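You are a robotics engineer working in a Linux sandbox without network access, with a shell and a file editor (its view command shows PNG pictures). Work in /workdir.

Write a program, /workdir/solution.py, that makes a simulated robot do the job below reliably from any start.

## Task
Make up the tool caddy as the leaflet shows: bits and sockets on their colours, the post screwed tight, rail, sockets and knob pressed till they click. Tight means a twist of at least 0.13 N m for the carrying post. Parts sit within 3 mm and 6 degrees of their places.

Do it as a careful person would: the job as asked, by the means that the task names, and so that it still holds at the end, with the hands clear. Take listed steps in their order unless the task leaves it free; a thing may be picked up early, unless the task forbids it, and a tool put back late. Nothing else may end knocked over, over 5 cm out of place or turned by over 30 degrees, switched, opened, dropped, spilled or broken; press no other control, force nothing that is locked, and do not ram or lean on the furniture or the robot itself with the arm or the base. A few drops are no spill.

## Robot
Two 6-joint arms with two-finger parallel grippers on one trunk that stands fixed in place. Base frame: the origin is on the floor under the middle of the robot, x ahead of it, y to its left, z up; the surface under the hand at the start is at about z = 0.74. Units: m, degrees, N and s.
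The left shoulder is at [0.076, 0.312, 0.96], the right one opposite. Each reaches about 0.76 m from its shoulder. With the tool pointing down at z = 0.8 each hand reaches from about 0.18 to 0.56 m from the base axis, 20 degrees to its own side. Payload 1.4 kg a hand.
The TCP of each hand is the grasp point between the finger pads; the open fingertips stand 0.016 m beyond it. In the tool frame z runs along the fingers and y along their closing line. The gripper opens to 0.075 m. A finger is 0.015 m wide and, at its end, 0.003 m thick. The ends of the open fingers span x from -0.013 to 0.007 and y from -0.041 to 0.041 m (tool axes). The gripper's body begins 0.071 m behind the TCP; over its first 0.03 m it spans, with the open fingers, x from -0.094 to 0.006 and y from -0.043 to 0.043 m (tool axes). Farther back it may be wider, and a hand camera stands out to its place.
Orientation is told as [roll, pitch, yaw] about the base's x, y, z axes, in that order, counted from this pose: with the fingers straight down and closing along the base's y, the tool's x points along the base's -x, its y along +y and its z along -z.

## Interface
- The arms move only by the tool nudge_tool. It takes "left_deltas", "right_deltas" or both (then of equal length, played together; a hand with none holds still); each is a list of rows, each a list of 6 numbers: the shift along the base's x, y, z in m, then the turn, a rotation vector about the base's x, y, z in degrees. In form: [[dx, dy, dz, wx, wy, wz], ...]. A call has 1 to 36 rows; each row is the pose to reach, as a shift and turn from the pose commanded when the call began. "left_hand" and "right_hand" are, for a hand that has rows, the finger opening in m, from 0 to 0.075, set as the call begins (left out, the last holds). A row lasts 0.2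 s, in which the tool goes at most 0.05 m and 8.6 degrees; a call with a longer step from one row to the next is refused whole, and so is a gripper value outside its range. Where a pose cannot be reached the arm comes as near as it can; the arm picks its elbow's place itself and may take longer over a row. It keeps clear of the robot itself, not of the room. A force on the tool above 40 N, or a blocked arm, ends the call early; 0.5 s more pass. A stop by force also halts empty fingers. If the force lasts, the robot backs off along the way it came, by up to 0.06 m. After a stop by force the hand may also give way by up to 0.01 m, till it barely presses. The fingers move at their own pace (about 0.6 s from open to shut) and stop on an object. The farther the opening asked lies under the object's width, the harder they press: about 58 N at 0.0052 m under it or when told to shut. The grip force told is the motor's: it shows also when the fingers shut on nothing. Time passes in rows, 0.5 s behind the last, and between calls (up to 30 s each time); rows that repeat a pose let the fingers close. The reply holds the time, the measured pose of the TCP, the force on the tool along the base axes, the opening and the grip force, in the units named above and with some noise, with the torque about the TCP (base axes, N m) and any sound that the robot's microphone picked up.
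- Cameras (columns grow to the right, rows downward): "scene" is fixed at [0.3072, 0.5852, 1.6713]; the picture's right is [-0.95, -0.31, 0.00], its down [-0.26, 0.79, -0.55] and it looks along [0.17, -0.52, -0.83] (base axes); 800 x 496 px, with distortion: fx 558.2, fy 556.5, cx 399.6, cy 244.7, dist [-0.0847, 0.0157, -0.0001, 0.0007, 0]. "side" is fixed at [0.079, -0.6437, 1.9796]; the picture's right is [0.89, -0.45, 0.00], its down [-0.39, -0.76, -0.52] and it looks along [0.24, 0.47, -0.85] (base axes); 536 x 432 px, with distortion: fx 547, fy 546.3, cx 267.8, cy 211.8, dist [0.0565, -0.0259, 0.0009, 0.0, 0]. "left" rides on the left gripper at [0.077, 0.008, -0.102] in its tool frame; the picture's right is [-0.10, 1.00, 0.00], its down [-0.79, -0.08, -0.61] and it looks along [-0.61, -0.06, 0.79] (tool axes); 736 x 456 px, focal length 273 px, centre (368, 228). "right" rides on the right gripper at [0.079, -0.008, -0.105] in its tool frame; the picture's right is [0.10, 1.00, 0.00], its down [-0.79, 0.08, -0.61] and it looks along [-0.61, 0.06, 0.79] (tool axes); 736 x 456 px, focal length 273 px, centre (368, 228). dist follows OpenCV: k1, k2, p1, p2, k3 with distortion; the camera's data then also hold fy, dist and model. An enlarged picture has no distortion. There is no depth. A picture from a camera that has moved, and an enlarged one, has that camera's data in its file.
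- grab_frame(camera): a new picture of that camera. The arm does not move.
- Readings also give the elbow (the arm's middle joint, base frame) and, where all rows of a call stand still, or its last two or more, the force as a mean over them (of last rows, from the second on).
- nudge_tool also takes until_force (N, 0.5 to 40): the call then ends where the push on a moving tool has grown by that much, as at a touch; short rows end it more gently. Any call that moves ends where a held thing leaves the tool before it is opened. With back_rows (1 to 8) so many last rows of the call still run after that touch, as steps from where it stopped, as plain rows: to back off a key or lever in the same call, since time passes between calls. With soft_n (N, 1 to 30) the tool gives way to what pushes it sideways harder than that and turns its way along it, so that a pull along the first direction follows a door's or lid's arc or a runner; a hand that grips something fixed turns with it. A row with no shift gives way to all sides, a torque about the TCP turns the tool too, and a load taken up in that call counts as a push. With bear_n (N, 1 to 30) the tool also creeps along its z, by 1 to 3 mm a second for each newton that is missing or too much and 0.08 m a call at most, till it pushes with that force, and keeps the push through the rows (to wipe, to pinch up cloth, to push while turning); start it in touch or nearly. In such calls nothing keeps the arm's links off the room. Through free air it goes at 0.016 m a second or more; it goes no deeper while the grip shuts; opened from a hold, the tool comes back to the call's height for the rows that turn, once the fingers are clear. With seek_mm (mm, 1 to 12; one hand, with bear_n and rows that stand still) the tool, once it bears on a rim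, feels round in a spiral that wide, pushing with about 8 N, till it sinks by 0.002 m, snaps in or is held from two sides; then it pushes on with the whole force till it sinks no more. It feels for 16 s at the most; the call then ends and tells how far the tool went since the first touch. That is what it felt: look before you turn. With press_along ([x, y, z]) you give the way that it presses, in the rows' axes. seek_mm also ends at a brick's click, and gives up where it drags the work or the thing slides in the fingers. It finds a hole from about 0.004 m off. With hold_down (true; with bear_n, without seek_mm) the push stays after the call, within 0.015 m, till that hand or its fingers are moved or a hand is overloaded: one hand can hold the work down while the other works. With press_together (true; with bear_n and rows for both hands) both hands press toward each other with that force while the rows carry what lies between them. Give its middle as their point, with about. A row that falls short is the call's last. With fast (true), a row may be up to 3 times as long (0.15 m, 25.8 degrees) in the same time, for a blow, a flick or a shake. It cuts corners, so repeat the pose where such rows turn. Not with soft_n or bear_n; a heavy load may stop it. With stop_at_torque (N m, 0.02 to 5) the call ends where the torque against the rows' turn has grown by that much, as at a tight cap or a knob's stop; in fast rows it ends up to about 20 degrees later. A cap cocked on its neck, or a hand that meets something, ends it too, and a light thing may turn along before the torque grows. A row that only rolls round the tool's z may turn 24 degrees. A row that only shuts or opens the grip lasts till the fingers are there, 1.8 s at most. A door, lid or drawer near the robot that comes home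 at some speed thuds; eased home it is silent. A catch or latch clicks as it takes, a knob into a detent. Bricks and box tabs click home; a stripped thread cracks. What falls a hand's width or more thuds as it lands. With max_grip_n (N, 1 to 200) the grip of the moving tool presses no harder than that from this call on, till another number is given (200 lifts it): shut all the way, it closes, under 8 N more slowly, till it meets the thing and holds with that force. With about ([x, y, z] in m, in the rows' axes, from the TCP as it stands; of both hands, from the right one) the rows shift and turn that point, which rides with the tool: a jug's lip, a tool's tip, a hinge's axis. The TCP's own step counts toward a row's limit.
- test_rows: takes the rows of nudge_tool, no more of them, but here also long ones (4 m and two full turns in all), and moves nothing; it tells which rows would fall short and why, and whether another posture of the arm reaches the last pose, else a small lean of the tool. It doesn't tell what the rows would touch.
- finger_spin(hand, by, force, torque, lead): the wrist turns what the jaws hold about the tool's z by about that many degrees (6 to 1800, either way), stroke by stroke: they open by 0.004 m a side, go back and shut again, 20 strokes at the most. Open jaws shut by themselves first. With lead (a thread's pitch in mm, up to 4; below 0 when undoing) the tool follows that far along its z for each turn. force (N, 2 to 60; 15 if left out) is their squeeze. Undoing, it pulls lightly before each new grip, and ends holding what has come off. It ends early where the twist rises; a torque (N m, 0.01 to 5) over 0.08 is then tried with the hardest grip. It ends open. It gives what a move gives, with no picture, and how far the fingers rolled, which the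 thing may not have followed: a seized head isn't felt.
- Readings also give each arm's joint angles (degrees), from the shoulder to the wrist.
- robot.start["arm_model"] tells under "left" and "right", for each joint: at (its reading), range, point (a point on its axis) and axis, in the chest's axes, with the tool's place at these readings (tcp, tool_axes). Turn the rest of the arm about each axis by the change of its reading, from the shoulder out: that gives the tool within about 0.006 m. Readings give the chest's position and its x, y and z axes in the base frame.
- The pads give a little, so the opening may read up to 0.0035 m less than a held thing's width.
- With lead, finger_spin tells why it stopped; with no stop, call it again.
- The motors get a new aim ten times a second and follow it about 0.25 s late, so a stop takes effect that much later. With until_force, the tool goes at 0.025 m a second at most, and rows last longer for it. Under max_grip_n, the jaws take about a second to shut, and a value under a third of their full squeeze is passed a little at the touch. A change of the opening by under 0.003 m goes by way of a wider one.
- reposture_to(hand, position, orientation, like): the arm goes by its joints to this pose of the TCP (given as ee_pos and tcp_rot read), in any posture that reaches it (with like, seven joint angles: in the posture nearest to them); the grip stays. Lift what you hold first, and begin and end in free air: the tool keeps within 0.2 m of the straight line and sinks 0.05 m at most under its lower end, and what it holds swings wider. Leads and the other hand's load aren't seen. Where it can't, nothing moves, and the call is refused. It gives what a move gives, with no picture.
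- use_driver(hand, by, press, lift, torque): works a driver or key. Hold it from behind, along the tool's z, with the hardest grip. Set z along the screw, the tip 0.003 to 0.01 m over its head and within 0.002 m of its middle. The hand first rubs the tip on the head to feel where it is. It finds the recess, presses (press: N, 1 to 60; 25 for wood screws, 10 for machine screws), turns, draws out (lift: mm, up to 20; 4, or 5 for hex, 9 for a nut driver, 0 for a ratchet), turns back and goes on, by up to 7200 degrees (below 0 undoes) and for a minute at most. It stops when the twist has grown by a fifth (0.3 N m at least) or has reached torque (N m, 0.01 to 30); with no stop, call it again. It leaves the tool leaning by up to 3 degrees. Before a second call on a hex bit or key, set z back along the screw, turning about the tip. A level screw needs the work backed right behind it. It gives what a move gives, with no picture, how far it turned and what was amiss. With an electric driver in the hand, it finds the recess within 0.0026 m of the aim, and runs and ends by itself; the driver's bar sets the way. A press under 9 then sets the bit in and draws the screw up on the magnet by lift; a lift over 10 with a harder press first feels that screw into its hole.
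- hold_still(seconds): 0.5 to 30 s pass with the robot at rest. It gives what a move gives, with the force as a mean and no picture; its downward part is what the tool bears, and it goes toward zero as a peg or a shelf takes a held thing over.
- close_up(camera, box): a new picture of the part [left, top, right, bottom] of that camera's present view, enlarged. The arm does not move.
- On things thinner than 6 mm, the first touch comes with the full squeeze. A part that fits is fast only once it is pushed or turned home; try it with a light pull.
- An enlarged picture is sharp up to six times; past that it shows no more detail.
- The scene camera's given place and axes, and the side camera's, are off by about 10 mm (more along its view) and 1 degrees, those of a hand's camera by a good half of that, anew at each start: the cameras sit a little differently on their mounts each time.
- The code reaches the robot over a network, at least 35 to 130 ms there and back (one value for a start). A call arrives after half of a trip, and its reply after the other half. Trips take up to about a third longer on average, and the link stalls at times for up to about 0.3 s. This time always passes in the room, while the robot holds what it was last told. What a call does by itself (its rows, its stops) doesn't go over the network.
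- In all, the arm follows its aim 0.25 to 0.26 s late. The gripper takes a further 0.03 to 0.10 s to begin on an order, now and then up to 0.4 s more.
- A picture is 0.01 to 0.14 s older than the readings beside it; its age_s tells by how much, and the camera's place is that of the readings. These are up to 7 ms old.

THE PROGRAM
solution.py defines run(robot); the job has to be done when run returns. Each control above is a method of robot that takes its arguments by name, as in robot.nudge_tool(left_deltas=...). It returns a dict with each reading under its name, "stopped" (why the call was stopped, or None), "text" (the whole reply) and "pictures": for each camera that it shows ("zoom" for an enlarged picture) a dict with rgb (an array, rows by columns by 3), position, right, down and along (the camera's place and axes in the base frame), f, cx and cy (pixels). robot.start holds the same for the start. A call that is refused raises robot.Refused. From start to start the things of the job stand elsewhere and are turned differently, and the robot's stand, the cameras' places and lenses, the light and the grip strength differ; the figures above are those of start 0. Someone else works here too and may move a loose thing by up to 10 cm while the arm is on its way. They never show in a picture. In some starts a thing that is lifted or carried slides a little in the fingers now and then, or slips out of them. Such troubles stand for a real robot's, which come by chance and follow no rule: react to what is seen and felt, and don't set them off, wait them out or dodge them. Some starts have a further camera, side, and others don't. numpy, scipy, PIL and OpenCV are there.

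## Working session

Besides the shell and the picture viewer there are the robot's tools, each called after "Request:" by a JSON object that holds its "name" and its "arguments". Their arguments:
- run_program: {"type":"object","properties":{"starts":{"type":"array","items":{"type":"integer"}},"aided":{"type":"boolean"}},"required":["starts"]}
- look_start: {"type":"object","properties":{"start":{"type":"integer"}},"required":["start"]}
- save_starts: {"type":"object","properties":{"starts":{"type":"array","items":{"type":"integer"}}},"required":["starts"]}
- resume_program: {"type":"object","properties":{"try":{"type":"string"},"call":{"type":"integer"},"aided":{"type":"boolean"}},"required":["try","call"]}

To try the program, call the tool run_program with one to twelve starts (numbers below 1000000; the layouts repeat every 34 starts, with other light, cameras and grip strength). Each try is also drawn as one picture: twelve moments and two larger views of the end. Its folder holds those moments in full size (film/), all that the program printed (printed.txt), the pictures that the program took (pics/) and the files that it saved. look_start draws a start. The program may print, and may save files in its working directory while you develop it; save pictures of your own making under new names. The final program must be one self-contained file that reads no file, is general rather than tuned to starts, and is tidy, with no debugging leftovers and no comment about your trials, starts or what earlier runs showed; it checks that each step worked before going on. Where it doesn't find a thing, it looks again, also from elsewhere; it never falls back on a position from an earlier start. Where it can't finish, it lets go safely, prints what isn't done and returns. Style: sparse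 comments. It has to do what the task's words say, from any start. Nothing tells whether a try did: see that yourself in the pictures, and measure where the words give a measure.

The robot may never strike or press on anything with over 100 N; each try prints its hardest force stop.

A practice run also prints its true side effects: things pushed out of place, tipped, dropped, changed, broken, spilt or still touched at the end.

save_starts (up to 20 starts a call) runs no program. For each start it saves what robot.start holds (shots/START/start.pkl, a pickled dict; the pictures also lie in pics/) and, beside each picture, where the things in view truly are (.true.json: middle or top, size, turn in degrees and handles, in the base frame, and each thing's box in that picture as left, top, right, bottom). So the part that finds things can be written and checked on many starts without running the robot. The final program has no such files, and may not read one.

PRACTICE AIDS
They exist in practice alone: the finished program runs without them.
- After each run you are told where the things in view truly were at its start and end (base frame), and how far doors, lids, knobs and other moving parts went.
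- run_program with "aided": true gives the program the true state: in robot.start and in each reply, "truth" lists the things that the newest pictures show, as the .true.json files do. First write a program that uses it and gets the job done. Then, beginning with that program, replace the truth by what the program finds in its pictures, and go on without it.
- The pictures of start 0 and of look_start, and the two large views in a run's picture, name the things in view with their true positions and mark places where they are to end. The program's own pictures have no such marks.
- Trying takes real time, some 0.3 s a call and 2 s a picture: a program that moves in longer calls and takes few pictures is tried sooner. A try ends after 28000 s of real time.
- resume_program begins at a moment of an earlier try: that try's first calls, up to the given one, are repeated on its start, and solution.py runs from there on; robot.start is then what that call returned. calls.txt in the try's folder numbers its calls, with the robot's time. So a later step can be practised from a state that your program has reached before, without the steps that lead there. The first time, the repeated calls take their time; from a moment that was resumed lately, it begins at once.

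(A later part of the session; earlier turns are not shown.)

```bash
cd /workdir && cat src/shapes.py src/parts.py src/vision.py
```

```text
import numpy as np
from scipy.spatial import ConvexHull
from kin import *

MM = 0.001
TABLE = 0.74
# Each paint: a typical colour, then its range of hue, saturation and value.
PAINT = {
    'red': ((175, 35, 35), (-7, 5, 0.6, 1, 30, 255)),
    'orange': ((205, 100, 30), (18, 27, 0.7, 1, 50, 255)),
    'yellow': ((200, 175, 30), (45, 56, 0.66, 1, 50, 255)),
    'green': ((40, 140, 60), (112, 146, 0.52, 1, 25, 255)),
    'blue': ((35, 75, 190), (217, 238, 0.48, 1, 30, 255)),
    'purple': ((100, 50, 160), (255, 304, 0.4, 1, 25, 255)),
    'white': ((205, 208, 205), (-180, 360, 0, 0.24, 115, 255)),
    'black': ((30, 32, 35), (-180, 360, 0, 0.45, 0, 52)),
    'teal': ((42, 82, 90), (165, 203, 0.3, 0.7, 15, 150)),
    'grey': ((85, 90, 98), (-180, 360, 0, 0.24, 28, 125)),
    'amber': ((190, 140, 20), (37.5, 47, 0.8, 1, 50, 255)),
    'lime': ((130, 175, 35), (62, 95, 0.4, 1, 50, 255)),
    'brick': ((175, 75, 45), (8, 17, 0.55, 0.88, 50, 255)),
    'mint': ((25, 170, 95), (128, 156, 0.55, 1, 35, 255)),
    'wood': ((160, 120, 70), (26, 52, 0.3, 0.74, 25, 230)),
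    'tray': ((120, 135, 150), (-180, 360, 0, 0.27, 45, 230)),
    'dark': ((45, 45, 42), (-180, 360, 0, 0.5, 0, 70)),
    'steel': ((140, 145, 148), (-180, 360, 0, 0.42, 30, 255)),
    'mixed': ((0, 0, 0), (-180, 360, 0, 1, 0, 255)),
}
NAMES = list(PAINT)
COLOURS = NAMES[:8]
STEEL, MIXED = NAMES.index('steel'), NAMES.index('mixed')


class Shape:
    """A body made of convex solids, each given as (points in mm, colour, trust in its edges)."""

    def __init__(self, solids):
        planes, edges, starts, balls = [], [], [], []
        for i, (points, _, _) in enumerate(solids):
            points = np.asarray(points, float) * MM
            hull = ConvexHull(points)
            _, first, face = np.unique(hull.equations.round(4) + 0.0, axis=0, return_index=True, return_inverse=True)
            face = face.ravel() + len(planes)
            starts.append(len(planes))
            planes += list(hull.equations[first])
            for a, neighbours in enumerate(hull.neighbors):
                for k, b in enumerate(neighbours):
                    if face[a] < face[b]:
                        edges.append([*points[np.delete(hull.simplices[a], k)].ravel(), face[a], face[b], i])
            middle = (points.min(0) + points.max(0)) / 2
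            balls.append([*middle, np.linalg.norm(points - middle, axis=1).max()])
        edges = np.array(edges)
        self.planes, self.starts, self.balls = np.array(planes), np.array(starts + [len(planes)]), np.array(balls)
        self.ends, self.faces, self.owner = edges[:, :6].reshape(-1, 2, 3), edges[:, 6:8].astype(int), edges[:, 8].astype(int)
        self.sharp = (self.planes[self.faces[:, 0], :3] * self.planes[self.faces[:, 1], :3]).sum(1) < 0.85
        self.colour = np.array([NAMES.index(s[1]) for s in solids])
        self.trust = np.array([s[2] for s in solids], float)
        self.lo, self.hi = self.ends.min((0, 1)), self.ends.max((0, 1))
        self.middle, self.radius = (self.lo + self.hi) / 2, np.linalg.norm(self.hi - self.lo) / 2
        self.solids = [np.asarray(s[0], float) * MM for s in solids]
        self.skin = None

    def patches(self, most=14):
        """Points on the surface with their normals and colours, a few of each colour."""
        if self.skin is None:
            rng, found = np.random.default_rng(0), []
            for i, points in enumerate(self.solids):
                hull = ConvexHull(points)
                corners = points[hull.simplices]
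                area = np.linalg.norm(np.cross(corners[:, 1] - corners[:, 0], corners[:, 2] - corners[:, 0]), axis=1)
                k = rng.choice(len(area), int(np.clip(area.sum() * 1e5, 12, 400)), p=area / area.sum())
                spots, normals = (rng.dirichlet((1, 1, 1), len(k))[:, :, None] * corners[k]).sum(1), hull.equations[k, :3]
                bare = self.distance(spots + 0.05 * MM * normals) > 0
                bare &= np.ptp(points, axis=0).min() > MM or normals[:, 2] > 0.9
                bare &= np.sort(np.ptp(points, axis=0))[1] > 3 * MM and self.colour[i] != MIXED
                found.append(np.c_[spots, normals, np.full(len(k), self.colour[i])][bare])
            found = rng.permutation(np.concatenate(found))
            tones = np.unique(found[:, 6])
            found = np.concatenate([found[found[:, 6] == c][:max(most, 80 // len(tones))] for c in tones])
            self.skin = found[:, :3], found[:, 3:6], found[:, 6].astype(int)
        return self.skin

    def corners(self):
        return np.array([[x, y, z] for x in (self.lo[0], self.hi[0]) for y in (self.lo[1], self.hi[1])
                         for z in (self.lo[2], self.hi[2])])

    def cast(self, eye, rays):
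        """Distance to the first hit along each unit ray, and the colour there."""
        depth, colour = np.full(len(rays), np.inf), np.full(len(rays), -1)
        offset = self.balls[:, :3] - eye
        passing = (offset ** 2).sum(1) - (rays @ offset.T) ** 2 < self.balls[:, 3] ** 2
        for i in np.flatnonzero(passing.any(0)):
            k = np.flatnonzero(passing[:, i])
            planes = self.planes[self.starts[i]:self.starts[i + 1]]
            slope = rays[k] @ planes[:, :3].T + 1e-12
            t = -(planes[:, :3] @ eye + planes[:, 3]) / slope
            near, far = np.where(slope < 0, t, -np.inf).max(1), np.where(slope > 0, t, np.inf).min(1)
            hit = (near < far) & (near > 0) & (near < depth[k])
            depth[k[hit]], colour[k[hit]] = near[hit], self.colour[i]
        return depth, colour

    def distance(self, points, limit=0.02):
        """A lower bound of each point's distance from the body, negative inside."""
        out = np.full(len(points), limit)
        close = np.flatnonzero(((points > self.lo - limit) & (points < self.hi + limit)).all(1))
        if len(close):
            d = points[close] @ self.planes[:, :3].T + self.planes[:, 3]
            out[close] = np.minimum(np.maximum.reduceat(d, self.starts[:-1], axis=1).min(1), limit)
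        return out


def box(x0, x1, y0, y1, z0, z1, colour, trust=1.0, bevel=0.0):
    points = [(x + sx * bevel * a, y + sy * bevel * b, z + sz * bevel * c)
              for x, sx in ((x0, 1), (x1, -1)) for y, sy in ((y0, 1), (y1, -1)) for z, sz in ((z0, 1), (z1, -1))
              for a, b, c in ((0, 1, 1), (1, 0, 1), (1, 1, 0))]
    return points, colour, trust


def lathe(profile, colour, x=0.0, y=0.0, trust=1.0, sides=24):
    a = np.arange(sides) * 2 * np.pi / sides
    grow = 2 / (1 + np.cos(np.pi / sides))
    return [(x + r * grow * c, y + r * grow * s, z) for z, r in profile for c, s in zip(np.cos(a), np.sin(a))], colour, trust


def disc(x, y, z, r, colour, trust=1.0):
    return lathe([(z - 0.1, r), (z, r)], colour, x, y, trust)


def lying(profile, colour, height, squash=1.0, trust=1.0):
    points = lathe(profile, colour, sides=20)[0]
    return [(z, x, height + y * squash) for x, y, z in points], colour, trust
import numpy as np
from shapes import *

DECK = 16.0
SOCKET_R = dict(zip(COLOURS, (8.5, 9.0, 9.6, 10.9, 12.0, 13.0)))
SOCKET_X = dict(zip(COLOURS, np.arange(-2.5, 3) * 36.4))
BIT_X = dict(zip(COLOURS, np.arange(-3.5, 4) * 22.0))
RAIL_Y, HOLDER_Y, POST_Y, DRIVER_Y, LEVEL_X = -14.0, -62.0, 28.0, 70.0, -72.0
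PIN_X = (-72.8, 36.4)


def pocket(x, y, half_x, half_y, gap):
    walls = []
    for s in (-1, 1):
        walls.append(box(*sorted((x + s * half_x, x + s * (half_x + 2.5))), y - half_y, y + half_y, DECK, DECK + 7, 'teal', 0))
        for t in (-1, 1):
            walls.append(box(*sorted((x + s * gap, x + s * (half_x + 2.5))), *sorted((y + t * half_y, y + t * (half_y + 2.5))),
                             DECK, DECK + 7, 'teal', 0))
    return walls


def base_solids():
    solids = [box(-125, 125, -98, 98, 0, DECK, 'teal', 0.3, 1.3)]
    solids += [disc(x, -87, DECK + 0.1, 5.5, colour) for colour, x in BIT_X.items()]
    solids += [box(-104, 104, y - 0.6, y + 0.6, DECK, DECK + 0.1, 'white') for y in (RAIL_Y - 13, RAIL_Y + 13)]
    solids += [box(x - 0.6, x + 0.6, RAIL_Y - 11, RAIL_Y + 11, DECK, DECK + 0.1, 'white') for x in (-106, 106)]
    solids += pocket(0, HOLDER_Y, 96, 13, 20) + pocket(LEVEL_X, POST_Y, 38.3, 8.8, 14)
    solids += [lathe([(DECK, r), (DECK + h, r)], 'steel', x, y, 0, 8) for x, y, r, h in
               ((0, POST_Y, 4, 12), (PIN_X[0], RAIL_Y, 3, 8), (PIN_X[1], RAIL_Y, 3, 8))]
    for s in (-1, 1):
        solids.append(box(*sorted((s * 104.5, s * 107.5)), DRIVER_Y - 12, DRIVER_Y + 12, DECK, DECK + 17, 'teal', 0))
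        solids += [box(x - 5, x + 5, *sorted((DRIVER_Y + s * w, DRIVER_Y + s * (w + 2.5))), DECK, DECK + h, 'teal', 0)
                   for x, w, h in ((-83, 19, 12.5), (-13, 19, 12.5), (35, 5.5, 17))]
    return solids


def rail_solids():
    solids = [box(-105, 105, -12, 12, 0, 10, 'black', 0.7, 0.5)]
    solids += [lathe([(10, 4.4), (17.9, 4.4), (19, 3.3)], colour, x, sides=16) for colour, x in SOCKET_X.items()]
    return solids


def holder_solids():
    solids = [box(-95, 95, -12, 12, 0, 20, 'grey', 0.5, 0.4)]
    for colour, x in BIT_X.items():
        solids += [disc(x, 0, 20.1, 7.75, colour), disc(x, 0, 20.2, 5, 'mixed', 0)]
    return solids


def level_solids():
    return [box(-37.5, 37.5, -8, 8, 0, 22, 'amber', 1, 0.9), box(-15, 15, -5.5, 5.5, 22, 22.1, 'mixed', 0),
            box(-13.5, 13.5, -4.3, 4.3, 22, 22.2, 'lime', 0.5), box(-15, 15, -8.1, 8.1, 6, 16, 'mixed', 0),
            box(-12, 12, -8.2, 8.2, 8, 14, 'lime', 0)]


def driver_solids():
    squash = 27 / 35
    return [lying([(-102.5, 4), (-100, 10), (-95, 14), (-88, 16)], 'mint', 13.5, squash),
            lying([(-88, 16), (-78, 17.2), (-60, 17.5), (-45, 17), (-30, 14.5)], 'mixed', 13.5, squash),
            lying([(-30, 14.5), (-20, 13.8), (-6, 14.6)], 'black', 13.5, squash),
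            lying([(-6, 15), (0, 15)], 'mint', 13.5, squash),
            lying([(0, 3.2), (62, 3.2)], 'steel', 13.5), lying([(62, 5), (102.5, 5)], 'steel', 13.5)]


def post_solids():
    return [lathe([(0, 11), (13, 11), (18, 9)], 'steel', trust=0.6), lathe([(18, 9), (60, 9)], 'steel'),
            lathe([(60, 9), (62, 11.3), (89, 11.3), (90, 10.3)], 'steel'), lathe([(90, 4.5), (99, 4.5), (100, 3.5)], 'steel')]


def knob_solids():
    return [lathe([(0, 12), (10, 12)], 'brick', trust=0.6),
            lathe([(10, 17.5), (11.5, 19), (20.3, 19), (22, 17.75), (25.5, 10)], 'brick', sides=32)]


def socket_solids(colour):
    r = SOCKET_R[colour]
    return [lathe([(0, r), (6, r)], 'steel', trust=0.4), lathe([(6, r + 0.1), (20, r + 0.1)], colour),
            lathe([(20, r), (27, r), (28, r - 0.8)], 'steel', trust=0.7)]


def bit_solids(colour):
    return [lathe([(0, 3.4), (18, 3.4)], 'steel', trust=0.5, sides=12),
            lathe([(18, 4), (19, 4.65), (35, 4.65), (36, 4)], colour, sides=16),
            lathe([(36, 3), (41, 3), (50, 1.5)], 'steel', trust=0, sides=8)]


def block_solids():
    return [box(-70.5, 70.5, -37.5, 37.5, 0, 13, 'wood', 1, 0.5)]


def tray_solids():
    solids = [box(-126, 126, -116, 116, 0, 4, 'tray', 0)]
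    for s in (-1, 1):
        solids += [box(*sorted((s * 123, s * 128.5)), -114, 114, 0, 13, 'tray'), box(-124, 124, *sorted((s * 112.5, s * 118)), 0, 13, 'tray')]
    return solids


def finger_solids(side):
    sections = [(16, -5, 3), (0, -20, 5), (-14, -35, 7.5), (-50, -88, 22), (-71, -90, 22)]
    return [([(x, side * y, z) for z, back, thick in pair for x in (back, 5) for y in (0, thick)], 'dark', 0)
            for pair in zip(sections, sections[1:])]


def palm_solids():
    return [box(-94, 6, -44, 44, -101, -68, 'dark', 0), box(-85, 0, -40, 40, -250, -101, 'dark', 0)]


def camera_solids():
    return [box(68, 102, -24, 24, -128, -95, 'dark', 0, 5), box(0, 70, -14, 14, -128, -104, 'dark', 0)]


def across(xs, y, zs, width, heading=0):
    """Grips as (x, y, z, heading, width), from both ends."""
    return [(x, y, z, heading + flip, width) for x in xs for z in zs for flip in (0, 180)]


def around(zs, width):
    return [(0, 0, z, 0, width) for z in zs]


BASE_GRIPS = (across((-60, -35, 35, 60), HOLDER_Y, [33.7], 31) + across((LEVEL_X - 25, LEVEL_X + 25), POST_Y, [33.7], 22.6)
              + across([35], DRIVER_Y, [35], 16) + across([-13], DRIVER_Y, [35], 43) + across((-106, 106), DRIVER_Y, [35], 3, 90))


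def leaflet_solids():
    return [([(x, y, z) for x in (k * 10, 250 - k * 10) for y in (-215, 215) for z in (k * 21.5, k * 21.5 + 32)], 'mixed', 0)
            for k in range(12)]
import cv2
import numpy as np
from kin import *
from shapes import *
from parts import *
from arm import *


def shade(rgb):
    """Colour as two chroma axes and a weakly weighted brightness."""
    rgb = np.asarray(rgb, np.float32) + 6
    total = np.linalg.norm(rgb, axis=-1)
    r, g, b = np.moveaxis(rgb, -1, 0) / total
    return np.stack([(2 * r - g - b) * 0.41, (g - b) * 0.71, 0.22 * np.log(total)], -1)


SHADES = shade([paint[0] for paint in PAINT.values()])
RANGES = np.array([paint[1] for paint in PAINT.values()], np.float32)
FINGERS, PALM = [Shape(finger_solids(side)) for side in (1, -1)], Shape(palm_solids())


def likeness(rgb, colour):
    """How well each pixel of an array of rows passes for a paint, from 0 to 1."""
    h, s, v = np.moveaxis(cv2.cvtColor(rgb.astype(np.float32), cv2.COLOR_RGB2HSV), -1, 0)
    h0, h1, s0, s1, v0, v1 = RANGES[colour].T
    off_hue = abs((h - (h0 + h1) / 2 + 180) % 360 - 180) - (h1 - h0) / 2
    miss = (off_hue / (1.5 + 0.1 * (h1 - h0)), np.maximum(s0 - s, s - s1) / 0.05, np.maximum(v0 - v, v - v1) / 12)
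    return np.exp(-0.5 * sum(np.maximum(m, 0) ** 2 for m in miss))


def hand_bodies(tool, opening):
    return [(finger, tool @ frame(None, (0, side * opening / 2, 0))) for finger, side in zip(FINGERS, (1, -1))] + [(PALM, tool)]


class View:
    """A hand camera's picture with the posture it was taken in."""

    def __init__(self, picture, arm):
        self.image = cv2.GaussianBlur(np.asarray(picture['rgb'], np.uint8), (0, 0), 0.7)
        self.f, self.centre = picture['f'], np.array([picture['cx'], picture['cy']])
        self.size = np.array(self.image.shape[1::-1])
        self.arm, self.opening = arm, arm.opening
        self.q = solve(arm.hand, camera_pose(picture) @ inv(arm.mount))[0]
        self.place()
        self.clear = np.ones(self.image.shape[:2], np.uint8)
        for shape, pose in self.own:
            for points in shape.solids:
                points = put(inv(self.pose) @ pose, points)
                if points[:, 2].min() > 0.005:
                    cv2.fillConvexPoly(self.clear, cv2.convexHull(self.project(put(self.pose, points)).astype(np.int32)), 0)
        self.clear = cv2.erode(self.clear, np.ones((9, 9), np.uint8))
        self.blobs = {}

    def place(self):
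        self.pose, self.tool = self.arm.camera(self.q), self.arm.true(self.q)
        self.own = hand_bodies(self.tool, self.opening)

    @property
    def eye(self):
        return self.pose[:3, 3]

    def project(self, points):
        p = put(inv(self.pose), points)
        return p[..., :2] / np.maximum(p[..., 2:], 1e-3) * self.f + self.centre

    def rays(self, uv):
        d = np.concatenate([(uv - self.centre) / self.f, np.ones(uv.shape[:-1] + (1,))], -1)
        return d / np.linalg.norm(d, axis=-1, keepdims=True) @ self.pose[:3, :3].T

    def ground(self, uv, z):
        d = self.rays(np.asarray(uv, float))
        return self.eye + d * ((z - self.eye[2]) / np.minimum(d[..., 2], -1e-3))[..., None]

    def shows(self, uv, margin=3):
        return ((uv > margin) & (uv < self.size - margin)).all(-1)

    def sample(self, uv, image=None):
        grid = np.clip(uv - 0.5, -9, 2000).astype(np.float32)
        parts = [cv2.remap(self.image if image is None else image, part[..., 0], part[..., 1], cv2.INTER_LINEAR,
                           borderMode=cv2.BORDER_REPLICATE) for part in np.array_split(grid, len(grid) // 30000 + 1)]
        return np.concatenate(parts).astype(np.float32)

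    def sees(self, uv):
        return self.shows(uv) & (self.sample(uv, self.clear) > 0)

    def spots(self, colour):
        """The middles of the patches of one paint."""
        if colour not in self.blobs:
            mask = (likeness(self.image[::2, ::2], colour) > 0.6) & (self.clear[::2, ::2] > 0)
            _, _, stats, middles = cv2.connectedComponentsWithStats(mask.astype(np.uint8))
            order = 1 + np.argsort(-stats[1:, 4])[:12]
            self.blobs[colour] = 2 * middles[order[stats[order, 4] >= 4]] + 0.5
        return self.blobs[colour]

    def cast(self, bodies, rays):
        depth, colour = np.full(len(rays), np.inf), np.full(len(rays), -1)
        for shape, pose in bodies:
            d, c = shape.cast(put(inv(pose), self.eye), rays @ pose[:3, :3])
            colour = np.where(d < depth, c, colour)
            depth = np.minimum(d, depth)
        return depth, colour


def outline(view, shape, pose, others, count):
    """Points on the edges of a body that the view should show, with the colours on their two sides."""
    front = shape.planes[:, :3] @ put(inv(pose), view.eye) + shape.planes[:, 3] > 0
    a, b = front[shape.faces[:, 0]], front[shape.faces[:, 1]]
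    edges = np.flatnonzero(((a != b) | (a & b & shape.sharp)) & (shape.trust[shape.owner] > 0))
    ends = shape.ends[edges]
    length = np.cumsum(np.linalg.norm(ends[:, 1] - ends[:, 0], axis=1))
    at = (np.arange(6 * count) + 0.5) / (6 * count) * length[-1]
    k = np.searchsorted(length, at)
    way = ends[k, 1] - ends[k, 0]
    way /= np.linalg.norm(way, axis=1)[:, None]
    local = ends[k, 1] - way * (length[k] - at)[:, None]
    points = put(pose, local)
    uv = view.project(points)
    tangent = view.project(put(pose, local + 1e-4 * way)) - uv
    reach = np.linalg.norm(points - view.eye, axis=1)
    scale = view.f / np.maximum(put(inv(view.pose), points)[:, 2], 0.02)
    stretch = np.linalg.norm(tangent, axis=1) + 1e-9
    keep = np.flatnonzero(view.shows(uv, 4) & (stretch > 0.3e-4 * scale))
    keep = keep[np.linspace(0, len(keep) - 1, min(len(keep), 2 * count)).astype(int)]
    normal = (tangent[:, ::-1] * [1, -1] / stretch[:, None])[keep]
    local, uv, reach, scale, edge = local[keep], uv[keep], reach[keep], scale[keep], edges[k[keep]]
    step = normal * (0.45 * MM * scale)[:, None]
    rays = view.rays(np.concatenate([uv, uv - step, uv + step]))
    depth, colour = (v.reshape(3, -1) for v in view.cast([(shape, pose)], rays))
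    hidden = view.cast(list(others) + view.own, rays)[0].reshape(3, -1)
    crease = (a & b)[edge] & (colour[1] == STEEL)
    border = (colour[1] != colour[2]) & ((colour[1:] != MIXED).all(0) | (colour[1:] < 0).any(0))
    seen = (depth[0] > reach - 2.5 * MM) & (hidden.min(0) > reach - 1.5 * MM) & (border | crease)
    trust = shape.trust[shape.owner[edge]] * np.where(colour[1] == colour[2], 0.5, 1)
    return local[seen], uv[seen], normal[seen], scale[seen], colour[1:, seen].T, trust[seen]


def edge_peaks(view, uv, normal, reach, sides):
    """The five likeliest edges across each outline point: offsets in pixels and merits."""
    n = int(np.clip(reach.max(), 4, 60))
    step = np.maximum(reach / n, 0.7)[:, None]
    s = np.arange(-n - 3, n + 4) * step
    line = uv[:, None] + s[..., None] * normal[:, None]
    side = normal[:, None, ::-1] * [1.5, -1.5]
    rgb = (view.sample(line) + view.sample(line + side) + view.sample(line - side)) / 3
    change = rgb[:, 2:] - rgb[:, :-2]
    chroma = change - change.mean(-1, keepdims=True)
    slope = np.sqrt((change ** 2).mean(-1) + 3 * (chroma ** 2).mean(-1))
    before, here, after = slope[:, 1:-3], slope[:, 2:-2], slope[:, 3:-1]
    tone = shade(rgb)
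    agree = np.zeros(here.shape)
    for k, sign in ((0, 1), (1, -1)):
        known = (sides[:, k] >= 0) & (sides[:, k] < STEEL)
        miss = np.linalg.norm(tone - SHADES[sides[:, k]][:, None], axis=-1)
        agree += known[:, None] * sign * (miss[:, 6:] - miss[:, :-6])
    contrast = here / (rgb[:, 3:-3].mean(-1) + 40)
    merit = (here >= before) & (here > after) & (abs(s[:, 3:-3]) <= np.maximum(reach, 3)[:, None])
    merit = merit * contrast ** 2 / (contrast ** 2 + 0.07 ** 2) * (0.6 + 0.4 * np.tanh(agree / 0.1) - 0.15 * (agree < -0.03))
    offset = s[:, 3:-3] + step * 0.5 * (before - after) / np.minimum(before - 2 * here + after, -1e-6)
    best = np.argsort(-merit, axis=1)[:, :5]
    return np.take_along_axis(offset, best, 1), np.take_along_axis(merit, best, 1)


def measure(views, shape, pose, pivot, spread, others, count):
    """Edge evidence from all views, linear in a shift and turn of the body about its pivot."""
    found = []
    for view in views:
        local, uv, normal, scale, sides, trust = outline(view, shape, pose, others, count)
        if len(uv) < 4:
            continue
        moved = put(pose @ pivot @ NUDGES @ inv(pivot), local)
        J = ((view.project(moved) - uv) * normal).sum(-1).T / 1e-5
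        slop = (0.22 if len(views) == 1 else 0.6) * MM * scale
        reach = 2.5 * np.linalg.norm(J * spread, axis=1) + 2 * slop + 1
        offset, merit = edge_peaks(view, uv, normal, reach, sides)
        found.append((J, offset, merit, trust, np.hypot(slop, 0.5 if len(views) == 1 else 0.9)))
    return [np.concatenate(part) for part in zip(*found)]


NUDGES = np.array([twist(v) for v in np.eye(6) * 1e-5])
DRAWS = np.random.default_rng(0).normal(size=(24, 6))
DRAWS[0] = 0


def settle_pose(evidence, spread, drift, starts, doubt, share):
    """From several starts, the shift that puts most outline points on edges; also its weight and support."""
    J, offset, merit, trust, noise = evidence
    steps, swing = DRAWS[:starts] * doubt, np.linalg.norm(J * doubt, axis=1)
    products = (J[:, :, None] * J[:, None]).reshape(len(J), 36)
    for heat in (0.7, 0.5, 0.35, 0.25, 0.16, 0.1, 0.05, 0, 0):
        width = np.hypot(noise, heat * swing)
        miss = offset.T[:, None] - steps @ J.T
        appeal = merit.T[:, None] / (1 + (miss / width) ** 2) ** 2
        total = appeal.sum(0)
        w = total / (total + 0.3) * trust / width ** 2 * share
        weight = (w @ products).reshape(-1, 6, 6)
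        pull = (w * (appeal * miss).sum(0) / (total + 1e-9)) @ J - (drift + steps) / spread ** 2
        steps = steps + np.linalg.solve(weight + np.diag(spread ** -2.0), pull[..., None])[..., 0]
    near = np.minimum(merit.T[:, None] / 0.4, 1) / (1 + ((offset.T[:, None] - steps @ J.T) / (1.8 * noise)) ** 4)
    support = near.max(0) @ trust / trust.sum()
    best = (support - 0.004 * (((drift + steps) / spread) ** 2).sum(1)).argmax()
    return steps[best], weight[best], support[best]


class Fit:
    def __init__(self, pose, support=0.0, count=0, weight=np.zeros((6, 6))):
        self.pose, self.support, self.count, self.weight = pose, support, count, weight


def fit(views, shape, pose, spread, others=(), pivot=None, count=140):
    """Fit a body's pose to the edges in the views; spread is the doubt in mm and degrees along its own axes."""
    spread = np.maximum(spread, 0.01) * np.array([MM] * 3 + [np.pi / 180] * 3)
    pivot = frame(None, shape.middle if pivot is None else pivot)
    drift = np.zeros(6)
    for part, starts, points in ((1.0, 24, count * 2 // 3), (0.4, 12, count * 2 // 3), (0.08, 1, count)):
        evidence = measure(views, shape, pose, pivot, spread * part, others, points)
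        if not evidence or len(evidence[0]) < 12:
            return Fit(pose)
        share = min(1.0, 80 * len(views) / len(evidence[0]))
        step, weight, support = settle_pose(evidence, spread, drift, starts, spread * part, share)
        drift += step
        pose = pose @ pivot @ twist(step) @ inv(pivot)
    return Fit(pose, support, len(evidence[0]), weight)


def colour_score(views, shape, poses):
    """For each pose, how well the body's paints agree with the views."""
    points, normals, colours = shape.patches()
    world, facing = put(poses, points), normals @ np.swapaxes(poses[:, :3, :3], 1, 2)
    hits, seen = np.zeros((2,) + world.shape[:2], np.float32)
    for view in views:
        k = np.flatnonzero(view.shows(view.project(put(poses, shape.middle[None])[:, 0]), -300 * shape.radius / 0.1))
        if len(k):
            uv, to_eye = view.project(world[k]), view.eye - world[k]
            slant = (facing[k] * to_eye).sum(-1) / np.linalg.norm(to_eye, axis=-1)
            weight = view.sees(uv) * np.clip(2.5 * slant - 0.4, 0, 1)
            hits[k] += weight * likeness(view.sample(uv), colours)
            seen[k] += weight
    groups = (colours[:, None] == np.unique(colours)).astype(np.float32)
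    hits, seen = hits @ groups, seen @ groups
    return np.exp(np.log((hits + 0.3) / (seen + 1) + 0.05).mean(1)) - 0.05


def edge_score(views, profile, poses):
    """For each pose of a turned body, how well its flanks lie on edges."""
    heights, radii = np.array(profile).T * MM
    hits, seen = np.zeros((2, len(poses)), np.float32)
    for view in views:
        k = np.flatnonzero(view.shows(view.project(poses[:, :3, 3] + poses[:, :3, 2] * heights.mean()), -10))
        if not len(k):
            continue
        tone = np.log(view.image.astype(np.float32) + 25)
        gx, gy = (cv2.Sobel(tone, cv2.CV_32F, *d) / 8 for d in ((1, 0), (0, 1)))
        field = np.dstack([(gx * gx - gy * gy).sum(-1), 2 * (gx * gy).sum(-1)])
        field = cv2.GaussianBlur(field / (np.linalg.norm(field, axis=-1, keepdims=True) + 6e-4), (0, 0), view.f / 220)
        axis, foot = poses[k, :3, 2], poses[k, :3, 3]
        across = np.cross(axis, view.eye - foot)
        slant = np.linalg.norm(across, axis=1)
        across /= slant[:, None]
        worth = np.clip(4 * slant / np.linalg.norm(view.eye - foot, axis=1) - 1, 0, 1)[:, None]
        flanks = []
        for side in (1, -1):
            uv = view.project(foot[:, None] + axis[:, None] * heights[:, None] + side * across[:, None] * radii[:, None])
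            angle = 2 * np.arctan2(*(uv[:, -1] - uv[:, 0]).T[::-1])[:, None]
            f, weight = view.sample(uv, field), view.sees(uv) * worth
            flanks.append((weight * np.clip(-f[..., 0] * np.cos(angle) - f[..., 1] * np.sin(angle), 0, 0.5)).sum(1))
            seen[k] += weight.sum(1)
        hits[k] += 4 * np.sqrt(flanks[0] * flanks[1])
    return hits / (seen + 1.5 * len(heights))
```

```bash
cd /workdir && cat src/calib.py src/world.py
```

```text
import numpy as np
from kin import *
from vision import *

DOUBT = np.r_[np.radians([1, 1, 1, 2.5, 2.5, 2.5]), 0.005, 0.005, 0.012, np.radians([0.5, 0.5, 0.5]),
              np.radians([0.01, 0.03, 0.03, 0.3, 0.6, 0.01]), 0.002, 0.002, 0.003, np.radians([0.2, 0.2, 0.2])]
DOTS = np.array([0, -0.087, DECK * MM])


def calibrate(arms, sightings, base):
    """Fit the arms' errors and the base's place to (view, fit of the base) pairs; gives the base's pose."""
    arms, pivot = list(arms), frame(None, DOTS)
    doubt, mean = np.r_[np.tile(DOUBT, len(arms)), 0.1, 0.1, 1], np.r_[np.tile(SAG, len(arms)), 0, 0, 0]
    x = np.r_[np.concatenate([arm.errors for arm in arms]), 0, 0, 0]
    for _ in range(8):
        weight, pull = np.diag(doubt ** -2.0), (mean - x) / doubt ** 2
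        for i, arm in enumerate(arms):
            own = [(view, seen) for view, seen in sightings if view.arm is arm]
            if not own:
                continue
            q, seen_at = np.array([view.q for view, _ in own]), np.array([seen.pose for _, seen in own]) @ pivot

            def miss(y):
                return small(inv(seen_at) @ inv(arm.camera(q, y[:24])) @ base @ flat(y[24], y[25], 0, y[26]) @ pivot)

            index = np.r_[24 * i + np.arange(24), len(x) - 3 + np.arange(3)]
            r = miss(x[index])
            J = np.stack([miss(x[index] + step) - r for step in np.eye(27) * 1e-6], -1) / 1e-6
            scatter = np.linalg.inv(np.array([seen.weight for _, seen in own]) / 6 + np.eye(6))
            trust = np.linalg.inv(scatter + J[..., :6] @ np.swapaxes(J[..., :6], 1, 2) * np.radians(0.06) ** 2)
            surprise = np.einsum('ni,nij,nj->n', r, trust, r)
            trust /= 1 + surprise[:, None, None] / max(12, np.median(surprise))
            weight[np.ix_(index, index)] += np.einsum('nia,nij,njb->ab', J, trust, J)
            pull[index] -= np.einsum('nia,nij,nj->a', J, trust, r)
        x += np.linalg.solve(weight, pull)
    for i, arm in enumerate(arms):
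        arm.errors = x[24 * i:24 * i + 24]
    return base @ flat(x[-3], x[-2], 0, x[-1])


def guess_base(view, base):
    """The base's pose as this one view has it, and how well its colours agree."""
    turns = rot(2, np.radians(np.arange(0, 360, 3)))
    poses = [frame(turns, view.ground(uv, TABLE + DOTS[2] + dz)) @ frame(None, -DOTS - (BIT_X[NAMES[key]] * MM, 0, 0))
             for key in base.keys for uv in view.spots(key)[:4] for dz in (-0.02, -0.007, 0.007, 0.02)]
    if not poses:
        return 0, None
    poses = np.concatenate(poses)
    merit = colour_score([view], base.shape, poses)
    return merit.max(), poses[merit.argmax()]


def sight_base(view, base, pose, spread):
    found = fit([view], base.shape, pose, spread, pivot=DOTS)
    found.pose = inv(view.pose) @ found.pose
    return [(view, found)] if found.support > 0.7 and found.count > 120 else []


def postures_showing(arm, points):
    """Postures high over the table from which the hand's camera shows the points well."""
    rng, n = np.random.default_rng(0), 30000
    poses = frame(aim(rng.uniform(-3.1, 3.1, n), rng.uniform(-0.4, 0.7, n), rng.uniform(-0.4, 0.4, n)),
                  np.c_[points.mean(0)[:2] + rng.uniform(-0.25, 0.25, (n, 2)), rng.uniform(0.91, 0.96, n)])
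    q, room = solve(arm.hand, poses)
    x, inward = poses[:, 0, 3], -poses[:, 1, 3] * np.sign(ARM_Y[arm.hand])
    q = q[(room > 0.12) & (x > 0.22) & (x < 0.6) & (inward < 0.15)]
    cameras = arm.camera(q)
    marks = put(inv(cameras), points)
    u, v = np.moveaxis(marks[..., :2] / marks[..., 2:], -1, 0)
    reach = np.linalg.norm(marks, axis=2).mean(1)
    shown = ((marks[..., 2] > 0.05) & (v > -0.72) & (v < 0.3 * abs(u) - 0.2) & (abs(u) < 1.1)).all(1)
    return q[shown & (reach < 0.38) & (cameras[:, 2, 3] - TABLE > np.maximum(0.66 * reach, 0.21))][:300]


def varied_postures(arm, points, count):
    """Postures that show the points from near by and from different sides."""
    q = postures_showing(arm, points)
    sight = arm.camera(q)[:, :3, 3] - points.mean(0)
    reach, novelty, chosen = np.linalg.norm(sight, axis=1), np.full(len(q), 0.2), []
    for _ in range(min(count, len(q))):
        chosen.append((novelty / reach ** 2).argmax())
        novelty = np.minimum(novelty, np.linalg.norm(sight - sight[chosen[-1]], axis=1))
    return sorted(q[chosen], key=lambda q: q[5] - q[0])


def telling_postures(arm, base, count):
    """Postures that show the base well and together tell most about the arm's errors."""
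    q = postures_showing(arm, put(base, np.array([(-80, -87, DECK), (80, -87, DECK), (-106, 0, DECK), (106, 0, DECK)]) * MM))
    if not len(q):
        return []
    cameras, unit = arm.camera(q), np.repeat([0.0007, 0.002], 3)
    changes = [arm.camera(q, arm.errors + step) for step in np.diag(DOUBT) * 1e-3]
    changes += [twist(step) @ cameras for step in np.eye(6)[[0, 1, 5]] * 1e-3]
    J = np.stack([small(inv(cameras) @ moved) / unit * 1e3 for moved in changes], -1)
    gain, known, chosen = np.swapaxes(J, 1, 2) @ J, np.eye(27), []
    for _ in range(min(count, len(q))):
        chosen.append(np.linalg.slogdet(known + gain)[1].argmax())
        known = known + gain[chosen[-1]]
    return sorted(q[chosen], key=lambda q: q[5] - q[0])
import copy
import cv2
import numpy as np
from scipy.optimize import linear_sum_assignment
from kin import *
from vision import *
from debug import *

AREA = np.array([[0.1, -0.8], [1.0, 0.8]])
HOLES = np.array([(x, y, 0) for x in (-54, -18, 18, 54) for y in (-22.5, 22.5)]) * MM
POST_FLANK = [(z, 9) for z in (24, 32, 40, 48, 56)] + [(z, 11.3) for z in (66, 75, 84)]


class Thing:
    """Turns tells how many ways round it looks the same about its z; 0 for a turned body."""

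    def __init__(self, name, solids, keys=(), turns=1, grips=()):
        self.name, self.shape, self.keys, self.turns = name, Shape(solids), [NAMES.index(k) for k in keys], turns
        self.pose, self.grips, self.held = None, grips, False

    def at(self, pose):
        twin = copy.copy(self)
        twin.pose = pose
        return twin

    @property
    def middle(self):
        return put(self.pose, self.shape.middle)

    @property
    def upright(self):
        return self.pose[2, 2] > 0.94

    def rests(self, fallen):
        """The ways it can lie on a level floor."""
        tilts = [0] + ([np.pi / 2, np.pi] if fallen else []) + ([-np.pi / 2] if fallen and self.turns else [])
        tilts += [np.radians(55), np.radians(125)] if fallen and self.name == 'knob' else []
        for tilt in tilts:
            R = rot(0, tilt)
            yaws = np.arange(0, 360 / max(self.turns, 1), 3 if self.turns else 12) if self.turns or 0 < tilt < 3 else [0]
            yield frame(rot(2, np.radians(yaws)) @ R, (0, 0, -(self.shape.ends @ R[2]).min()))


class Part(Thing):
    """Its seat is given on the base; depth is how far over the seat it rests when it misses."""

    def __init__(self, name, solids, keys, turns, grips, seat, depth, snaps=False, carrier=None):
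        super().__init__(name, solids, keys, turns, grips)
        self.seat, self.depth = frame(None, np.add(seat, (0, 0, DECK)) * MM), depth * MM
        self.snaps, self.carrier = snaps, carrier
        self.fitted = self.handled = False
        self.last, self.origin, self.searches, self.refuted = None, None, 0, []

    def lose(self, pose):
        self.pose, self.last, self.searches, self.fitted, self.held = None, pose, 0, False, False


def in_range(points):
    x, y = points[..., 0], points[..., 1]
    return (x > 0.19) & (abs(y) < 0.72) & (np.hypot(x - 0.06, abs(y) - 0.3) < 0.8)


def cells(step):
    return np.stack(np.meshgrid(*(np.arange(a, b, step) for a, b in AREA.T), indexing='ij'), -1)


def mosaic(views, z, step):
    """The table as seen from straight above."""
    xy = cells(step)
    points, total, weight = np.dstack([xy, np.full(xy.shape[:2], z)]), 0, 1e-9
    for view in views:
        uv = view.project(points)
        w = (view.sees(uv) * ((view.eye[2] - z) / ((points - view.eye) ** 2).sum(-1)) ** 4)[..., None]
        total, weight = total + w * view.sample(uv), weight + w
    return total / weight


def oblong(tone, step, half, band, yaws, sides=4, zone=1):
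    """Where the tone best steps down across all the sides of an oblong: merit, x, y, yaw."""
    n = int((np.hypot(*half) + 1.5 * band) / step)
    u = np.stack(np.meshgrid(*[np.arange(-n, n + 1) * step] * 2, indexing='ij'), -1)
    best = (-1,)
    for yaw in np.radians(yaws):
        local, merit = u @ rot(2, yaw)[:2, :2], zone
        for axis, sign in ((0, -1), (1, -1), (1, 1), (0, 1))[:sides]:
            out = sign * local[..., axis] - half[axis]
            kernel = -np.sign(out) * (abs(out) < band) * (abs(local[..., 1 - axis]) < half[1 - axis])
            contrast = cv2.filter2D(tone.astype(np.float32), -1, (2 * kernel / abs(kernel).sum()).astype(np.float32))
            merit = merit * np.tanh(np.maximum(contrast, 0.01)) ** (1 / sides)
        at = np.unravel_index(merit.argmax(), merit.shape)
        best = max(best, (merit.max(), *(AREA[0] + step * np.array(at)), yaw))
    return best


def agreed(points, colour, views, most):
    """Those of the points, some way apart, at which most views show the paint."""
    hits, seen = np.zeros((2, len(points)))
    for view in views if len(points) else ():
        uv = view.project(points)[None]
        hits += view.sees(uv)[0] * likeness(view.sample(uv), colour)[0]
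        seen += view.sees(uv)[0]
    kept = []
    for point in points[np.argsort(-hits / (seen + 1.5))]:
        if len(kept) < most and all(np.linalg.norm(point - other) > 0.008 for other in kept):
            kept.append(point)
    return kept


class World:
    def __init__(self):
        self.base = Thing('base', base_solids(), ('yellow', 'green'), grips=BASE_GRIPS)
        self.block, self.leaflet = Thing('block', block_solids(), turns=2), Thing('leaflet', leaflet_solids())
        self.trays = [Thing('tray', tray_solids()) for _ in range(2)]
        spots = ('yellow', 'orange', 'green')
        self.level = Part('level', level_solids(), ('amber', 'lime'), 2, across((0, -20, 20), 0, (20, 25), 16), (LEVEL_X, POST_Y, 0), 7)
        self.driver = Part('driver', driver_solids(), ('mint',), 1, across((-45, -58), 0, [21], 35), (0, DRIVER_Y, 0), 12)
        self.post = Part('post', post_solids(), (), 0, around([80], 22.6), (0, POST_Y, 0), 10.5)
        self.knob = Part('knob', knob_solids(), ('brick',), 0, around([20], 38), (0, POST_Y, 90), 10, True, self.post)
        self.rail = Part('rail', rail_solids(), spots, 1, across((0, -10, 10, -20, 20, -30, 30), 0, [18], 24), (0, RAIL_Y, 0), 8, True)
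        self.holder = Part('holder', holder_solids(), spots, 1, across((0, -30, 30, -60, 60), 0, (20, 25), 24), (0, HOLDER_Y, 0), 7)
        self.sockets = [Part(c + ' socket', socket_solids(c), (c,), 0, around((21, 27), 2 * SOCKET_R[c]), (x, RAIL_Y, 10), 9, True, self.rail)
                        for c, x in SOCKET_X.items()]
        self.bits = [Part(c + ' bit', bit_solids(c), (c,), 0, around([36], 9.3), (x, HOLDER_Y, 4), 16, False, self.holder)
                     for c, x in BIT_X.items()]
        self.parts = [self.level, self.driver, self.post, self.knob, self.rail, *self.sockets, self.holder, *self.bits]
        self.things = [self.base, self.block, self.leaflet, *self.trays, *self.parts]
        self.table = None

    def known(self, *without):
        return [t for t in self.things if t.pose is not None and not t.held and t not in without]

    def bodies(self, *without):
        return [(t.shape, t.pose) for t in self.known(self.leaflet, *without)]

    def move_base(self, pose):
        for part in self.parts:
            if part.fitted:
                part.pose = pose @ inv(self.base.pose) @ part.pose
        self.base.pose = pose

    def floor(self, points):
        """The height of what a loose thing would lie on there."""
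        z = np.full(len(points), TABLE)
        for thing, top in ((self.trays[0], 4), (self.trays[1], 4), (self.block, 17), (self.base, DECK)):
            if thing.pose is not None:
                z[(abs(put(inv(thing.pose), points)[:, :2]) < thing.shape.hi[:2]).all(1)] = TABLE + top * MM
        return z

    def best_views(self, thing, pose, views, most=4):
        ranked, others = [], self.bodies(thing)
        points = put(pose, thing.shape.middle + 0.4 * (thing.shape.corners() - thing.shape.middle))
        for view in views:
            uv = view.project(points)
            seen, reach = view.sees(uv), np.linalg.norm(points - view.eye, axis=1)
            if seen.any():
                seen &= view.cast(others, view.rays(uv))[0] > reach
                ranked.append((seen.mean() ** 2 * view.f ** 0.5 / reach.mean(), view))
        return [view for merit, view in sorted(ranked, key=lambda r: -r[0])[:most] if merit > 0]

    def examine(self, thing, pose, views, doubt=4.0, tilt=1.0):
        """Fit a thing near a pose; gives how sure the fit is, and the pose."""
        views = self.best_views(thing, pose, views)
        standing = pose[2, 2] > 0.94
        spread = [doubt, doubt, 1.5 * tilt] if standing else [doubt] * 3
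        spread += [tilt, tilt, 0.8 * doubt] if thing.turns else [0.3 * tilt, 0.3 * tilt, 0] if standing else [2 * doubt] * 2 + [0]
        found = fit(views, thing.shape, pose, spread, self.bodies(thing), count=140 if thing.turns else 70)
        paint = colour_score(views, thing.shape, found.pose[None])[0] if views else 0
        return found.support ** 2 * paint ** 0.5, found.pose

    def guesses(self, thing, views, fallen):
        """Poses that would put one of the thing's paints on a patch of that paint."""
        points, _, colours = thing.shape.patches()
        poses = [np.zeros((0, 4, 4))]
        for rest in thing.rests(fallen):
            for key in thing.keys:
                own = points[colours == key]
                spot = put(rest, (own[own[:, 0] < -0.08] if thing is self.driver else own).mean(0)[None])[:, 0]
                found = [np.zeros((0, 3))]
                for view in views:
                    uv = view.spots(key)
                    found.append(view.ground(uv, self.floor(view.ground(uv, TABLE + 0.01 + spot[0, 2])) + spot[0, 2]))
                found = np.concatenate(found)
                found = found[in_range(found)]
                for shape, pose in self.bodies(thing, self.base, *self.trays):
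                    found = found[shape.distance(put(inv(pose), found)) > 0.002]
                found = agreed(found, key, views, 8 if len(rest) > 1 else 60)
                poses += [frame(None, place - spot) @ rest for place in found]
        return np.concatenate(poses)

    def post_guesses(self, fallen):
        poses, last = [], self.post.last
        for rest in list(self.post.rests(fallen and last is not None))[:2]:
            xy = cells(0.003 if len(rest) == 1 else 0.006).reshape(-1, 2)
            xy = xy[in_range(xy)]
            if len(rest) > 1:
                xy = xy[np.linalg.norm(xy - last[:2, 3], axis=1) < 0.18]
            places = np.c_[xy, self.floor(np.c_[xy, xy[:, 0] * 0 + TABLE])]
            poses.append((frame(None, places)[:, None] @ rest).reshape(-1, 4, 4))
        return np.concatenate(poses)

    def find(self, thing, views, fallen=False):
        """Look for a thing all over the table; gives how sure the best find is, and its pose."""
        if thing is self.post:
            poses = self.post_guesses(fallen)
            merit = edge_score(views, POST_FLANK, poses)
        else:
            poses = self.guesses(thing, views, fallen)
            merit = colour_score(views, thing.shape, poses) if len(poses) else np.zeros(0)
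        marks = put(poses, np.array([thing.shape.middle, thing.shape.middle + [0, 0, 0.02]] + [[0.02, 0, 0]] * (thing.turns > 0)))
        top, tries = merit.max(initial=0), []
        while len(tries) < 4 + 4 * fallen and merit.max(initial=0) > max(0.5 * top, 0.05):
            k = merit.argmax()
            tries.append((poses[k], (merit[k] / top) ** 0.3))
            merit[np.linalg.norm(marks - marks[k], axis=-1).max(1) < 0.012] = 0
        if thing.handled:
            seat = self.base.pose @ thing.seat
            tries += [(pose, 1) for pose in (thing.origin, seat, raised(seat, thing.depth / 2), raised(seat, thing.depth))]
        best = (0, None)
        for pose, weight in tries:
            sure, pose = self.examine(thing, pose, views)
            sure *= weight * 0.6 ** sum(np.linalg.norm((pose - other)[:3, 3]) < 0.012 for other in thing.refuted)
            if sure > best[0] and not self.overlaps(thing, pose):
                best = sure, pose
        return best

    def overlaps(self, thing, pose):
        points = put(pose, thing.shape.patches()[0])
        return any((shape.distance(put(inv(at), points)) < -0.0025).mean() > 0.1 for shape, at in self.bodies(thing, *self.mates(thing)))

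    def mates(self, part):
        """The things that a part may stand in."""
        return [part.carrier] + [self.block] * (part in self.bits)

    def map_table(self, views):
        """The bare wood, the trays, the bit block and the leaflet."""
        step = 0.004
        picture = mosaic(views, TABLE + 0.008, step)
        warmth = 5 * (picture[..., 0] - picture[..., 2]) / (picture.sum(-1) + 1)
        places = np.dstack([cells(step), np.full(warmth.shape, TABLE)]).reshape(-1, 3)
        self.table = warmth > 0.3
        for thing in (*self.trays, self.block):
            thing.pose = None

        def cold():
            taken = (self.floor(places).reshape(warmth.shape) > TABLE) | (picture.sum(-1) < 5)
            return -np.where(taken, np.median(warmth[self.table]), warmth)

        for tray in self.trays:
            merit, x, y, yaw = oblong(cold(), step, (0.128, 0.118), 0.014, range(-12, 13, 4))
            log('tray %.2f' % merit)  #dbg
            if merit > 0.15:
                tray.pose = fit(views, tray.shape, flat(x, y, TABLE, yaw), [4, 4, 0, 0, 0, 1.5], count=60).pose
        merit, x, y, yaw = oblong(cold(), step, (0.03, 0.22), 0.035, range(-20, 21, 4), 3, (abs(cells(step) - (0.8, 0)) < (0.22, 0.36)).all(-1))
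        log('leaflet %.2f' % merit)  #dbg
        self.leaflet.pose = flat(x, y, TABLE, yaw) @ frame(None, (-0.03, 0, 0)) if merit > 0.12 else None
        in_tray = abs(self.floor(places) - TABLE - 0.004).reshape(warmth.shape) < MM
        merit, x, y, yaw = oblong(warmth * in_tray, step, (0.07, 0.037), 0.01, range(0, 180, 6))
        log('block %.2f' % merit)  #dbg
        if merit > 0.2:
            self.block.pose = self.examine(self.block, flat(x, y, TABLE + 0.004, yaw), views, tilt=0.1)[1]

    def find_bits(self, bits, views):
        """Tell which bit stands in which hole of the block."""
        poses = flat(*self.block.pose[:2, 3], TABLE + 0.004, yaw_of(self.block.pose)) @ frame(None, HOLES)
        views = self.best_views(self.block, self.block.pose, views, 6)
        merit = np.array([colour_score(views, bit.shape, poses) for bit in bits])
        log('bits', merit.max(1).round(2), np.sort(merit, 1)[:, -2].round(2))  #dbg
        for i, k in zip(*linear_sum_assignment(-np.log(merit + 0.05))):
            if merit[i, k] > 0.1 and all(np.linalg.norm((poses[k] - other)[:3, 3]) > 0.008 for other in bits[i].refuted[1:]):
                bits[i].pose = poses[k]

    def take_stock(self, views):
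        """Find all that is loose; a thing that these views miss is left where it was last seen."""
        loose = [part for part in (self.holder, self.rail, self.driver, self.level, self.knob, *self.sockets, self.post, *self.bits)
                 if not part.fitted and not part.held]
        before = [part.pose for part in loose]
        for part in loose:
            part.pose = None
        self.map_table(views)
        bits = [bit for bit in self.bits if not bit.handled]
        if bits and self.block.pose is not None:
            self.find_bits(bits, views)
        for part, was in zip(loose, before):
            if part.pose is None:
                sure, pose = self.find(part, views, part.handled or part.searches > 0)
                part.pose = pose if sure > 0.2 else was
                log('found', part.name, '%.2f' % sure, '' if pose is None else pose[:3, 2:].T.round(3).ravel())  #dbg
            part.searches += part.pose is None
            part.fitted = part.handled and self.at_seat(part, part.pose)

    def at_seat(self, part, pose):
        if pose is None:
            return False
        off = inv(self.base.pose @ part.seat) @ pose
        turned = abs(wrap(yaw_of(off) * part.turns)) / max(part.turns, 1)
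        return np.hypot(*off[:2, 3]) < 0.004 and abs(off[2, 3]) < 0.0028 and off[2, 2] > np.cos(0.1) and turned < 0.1
```

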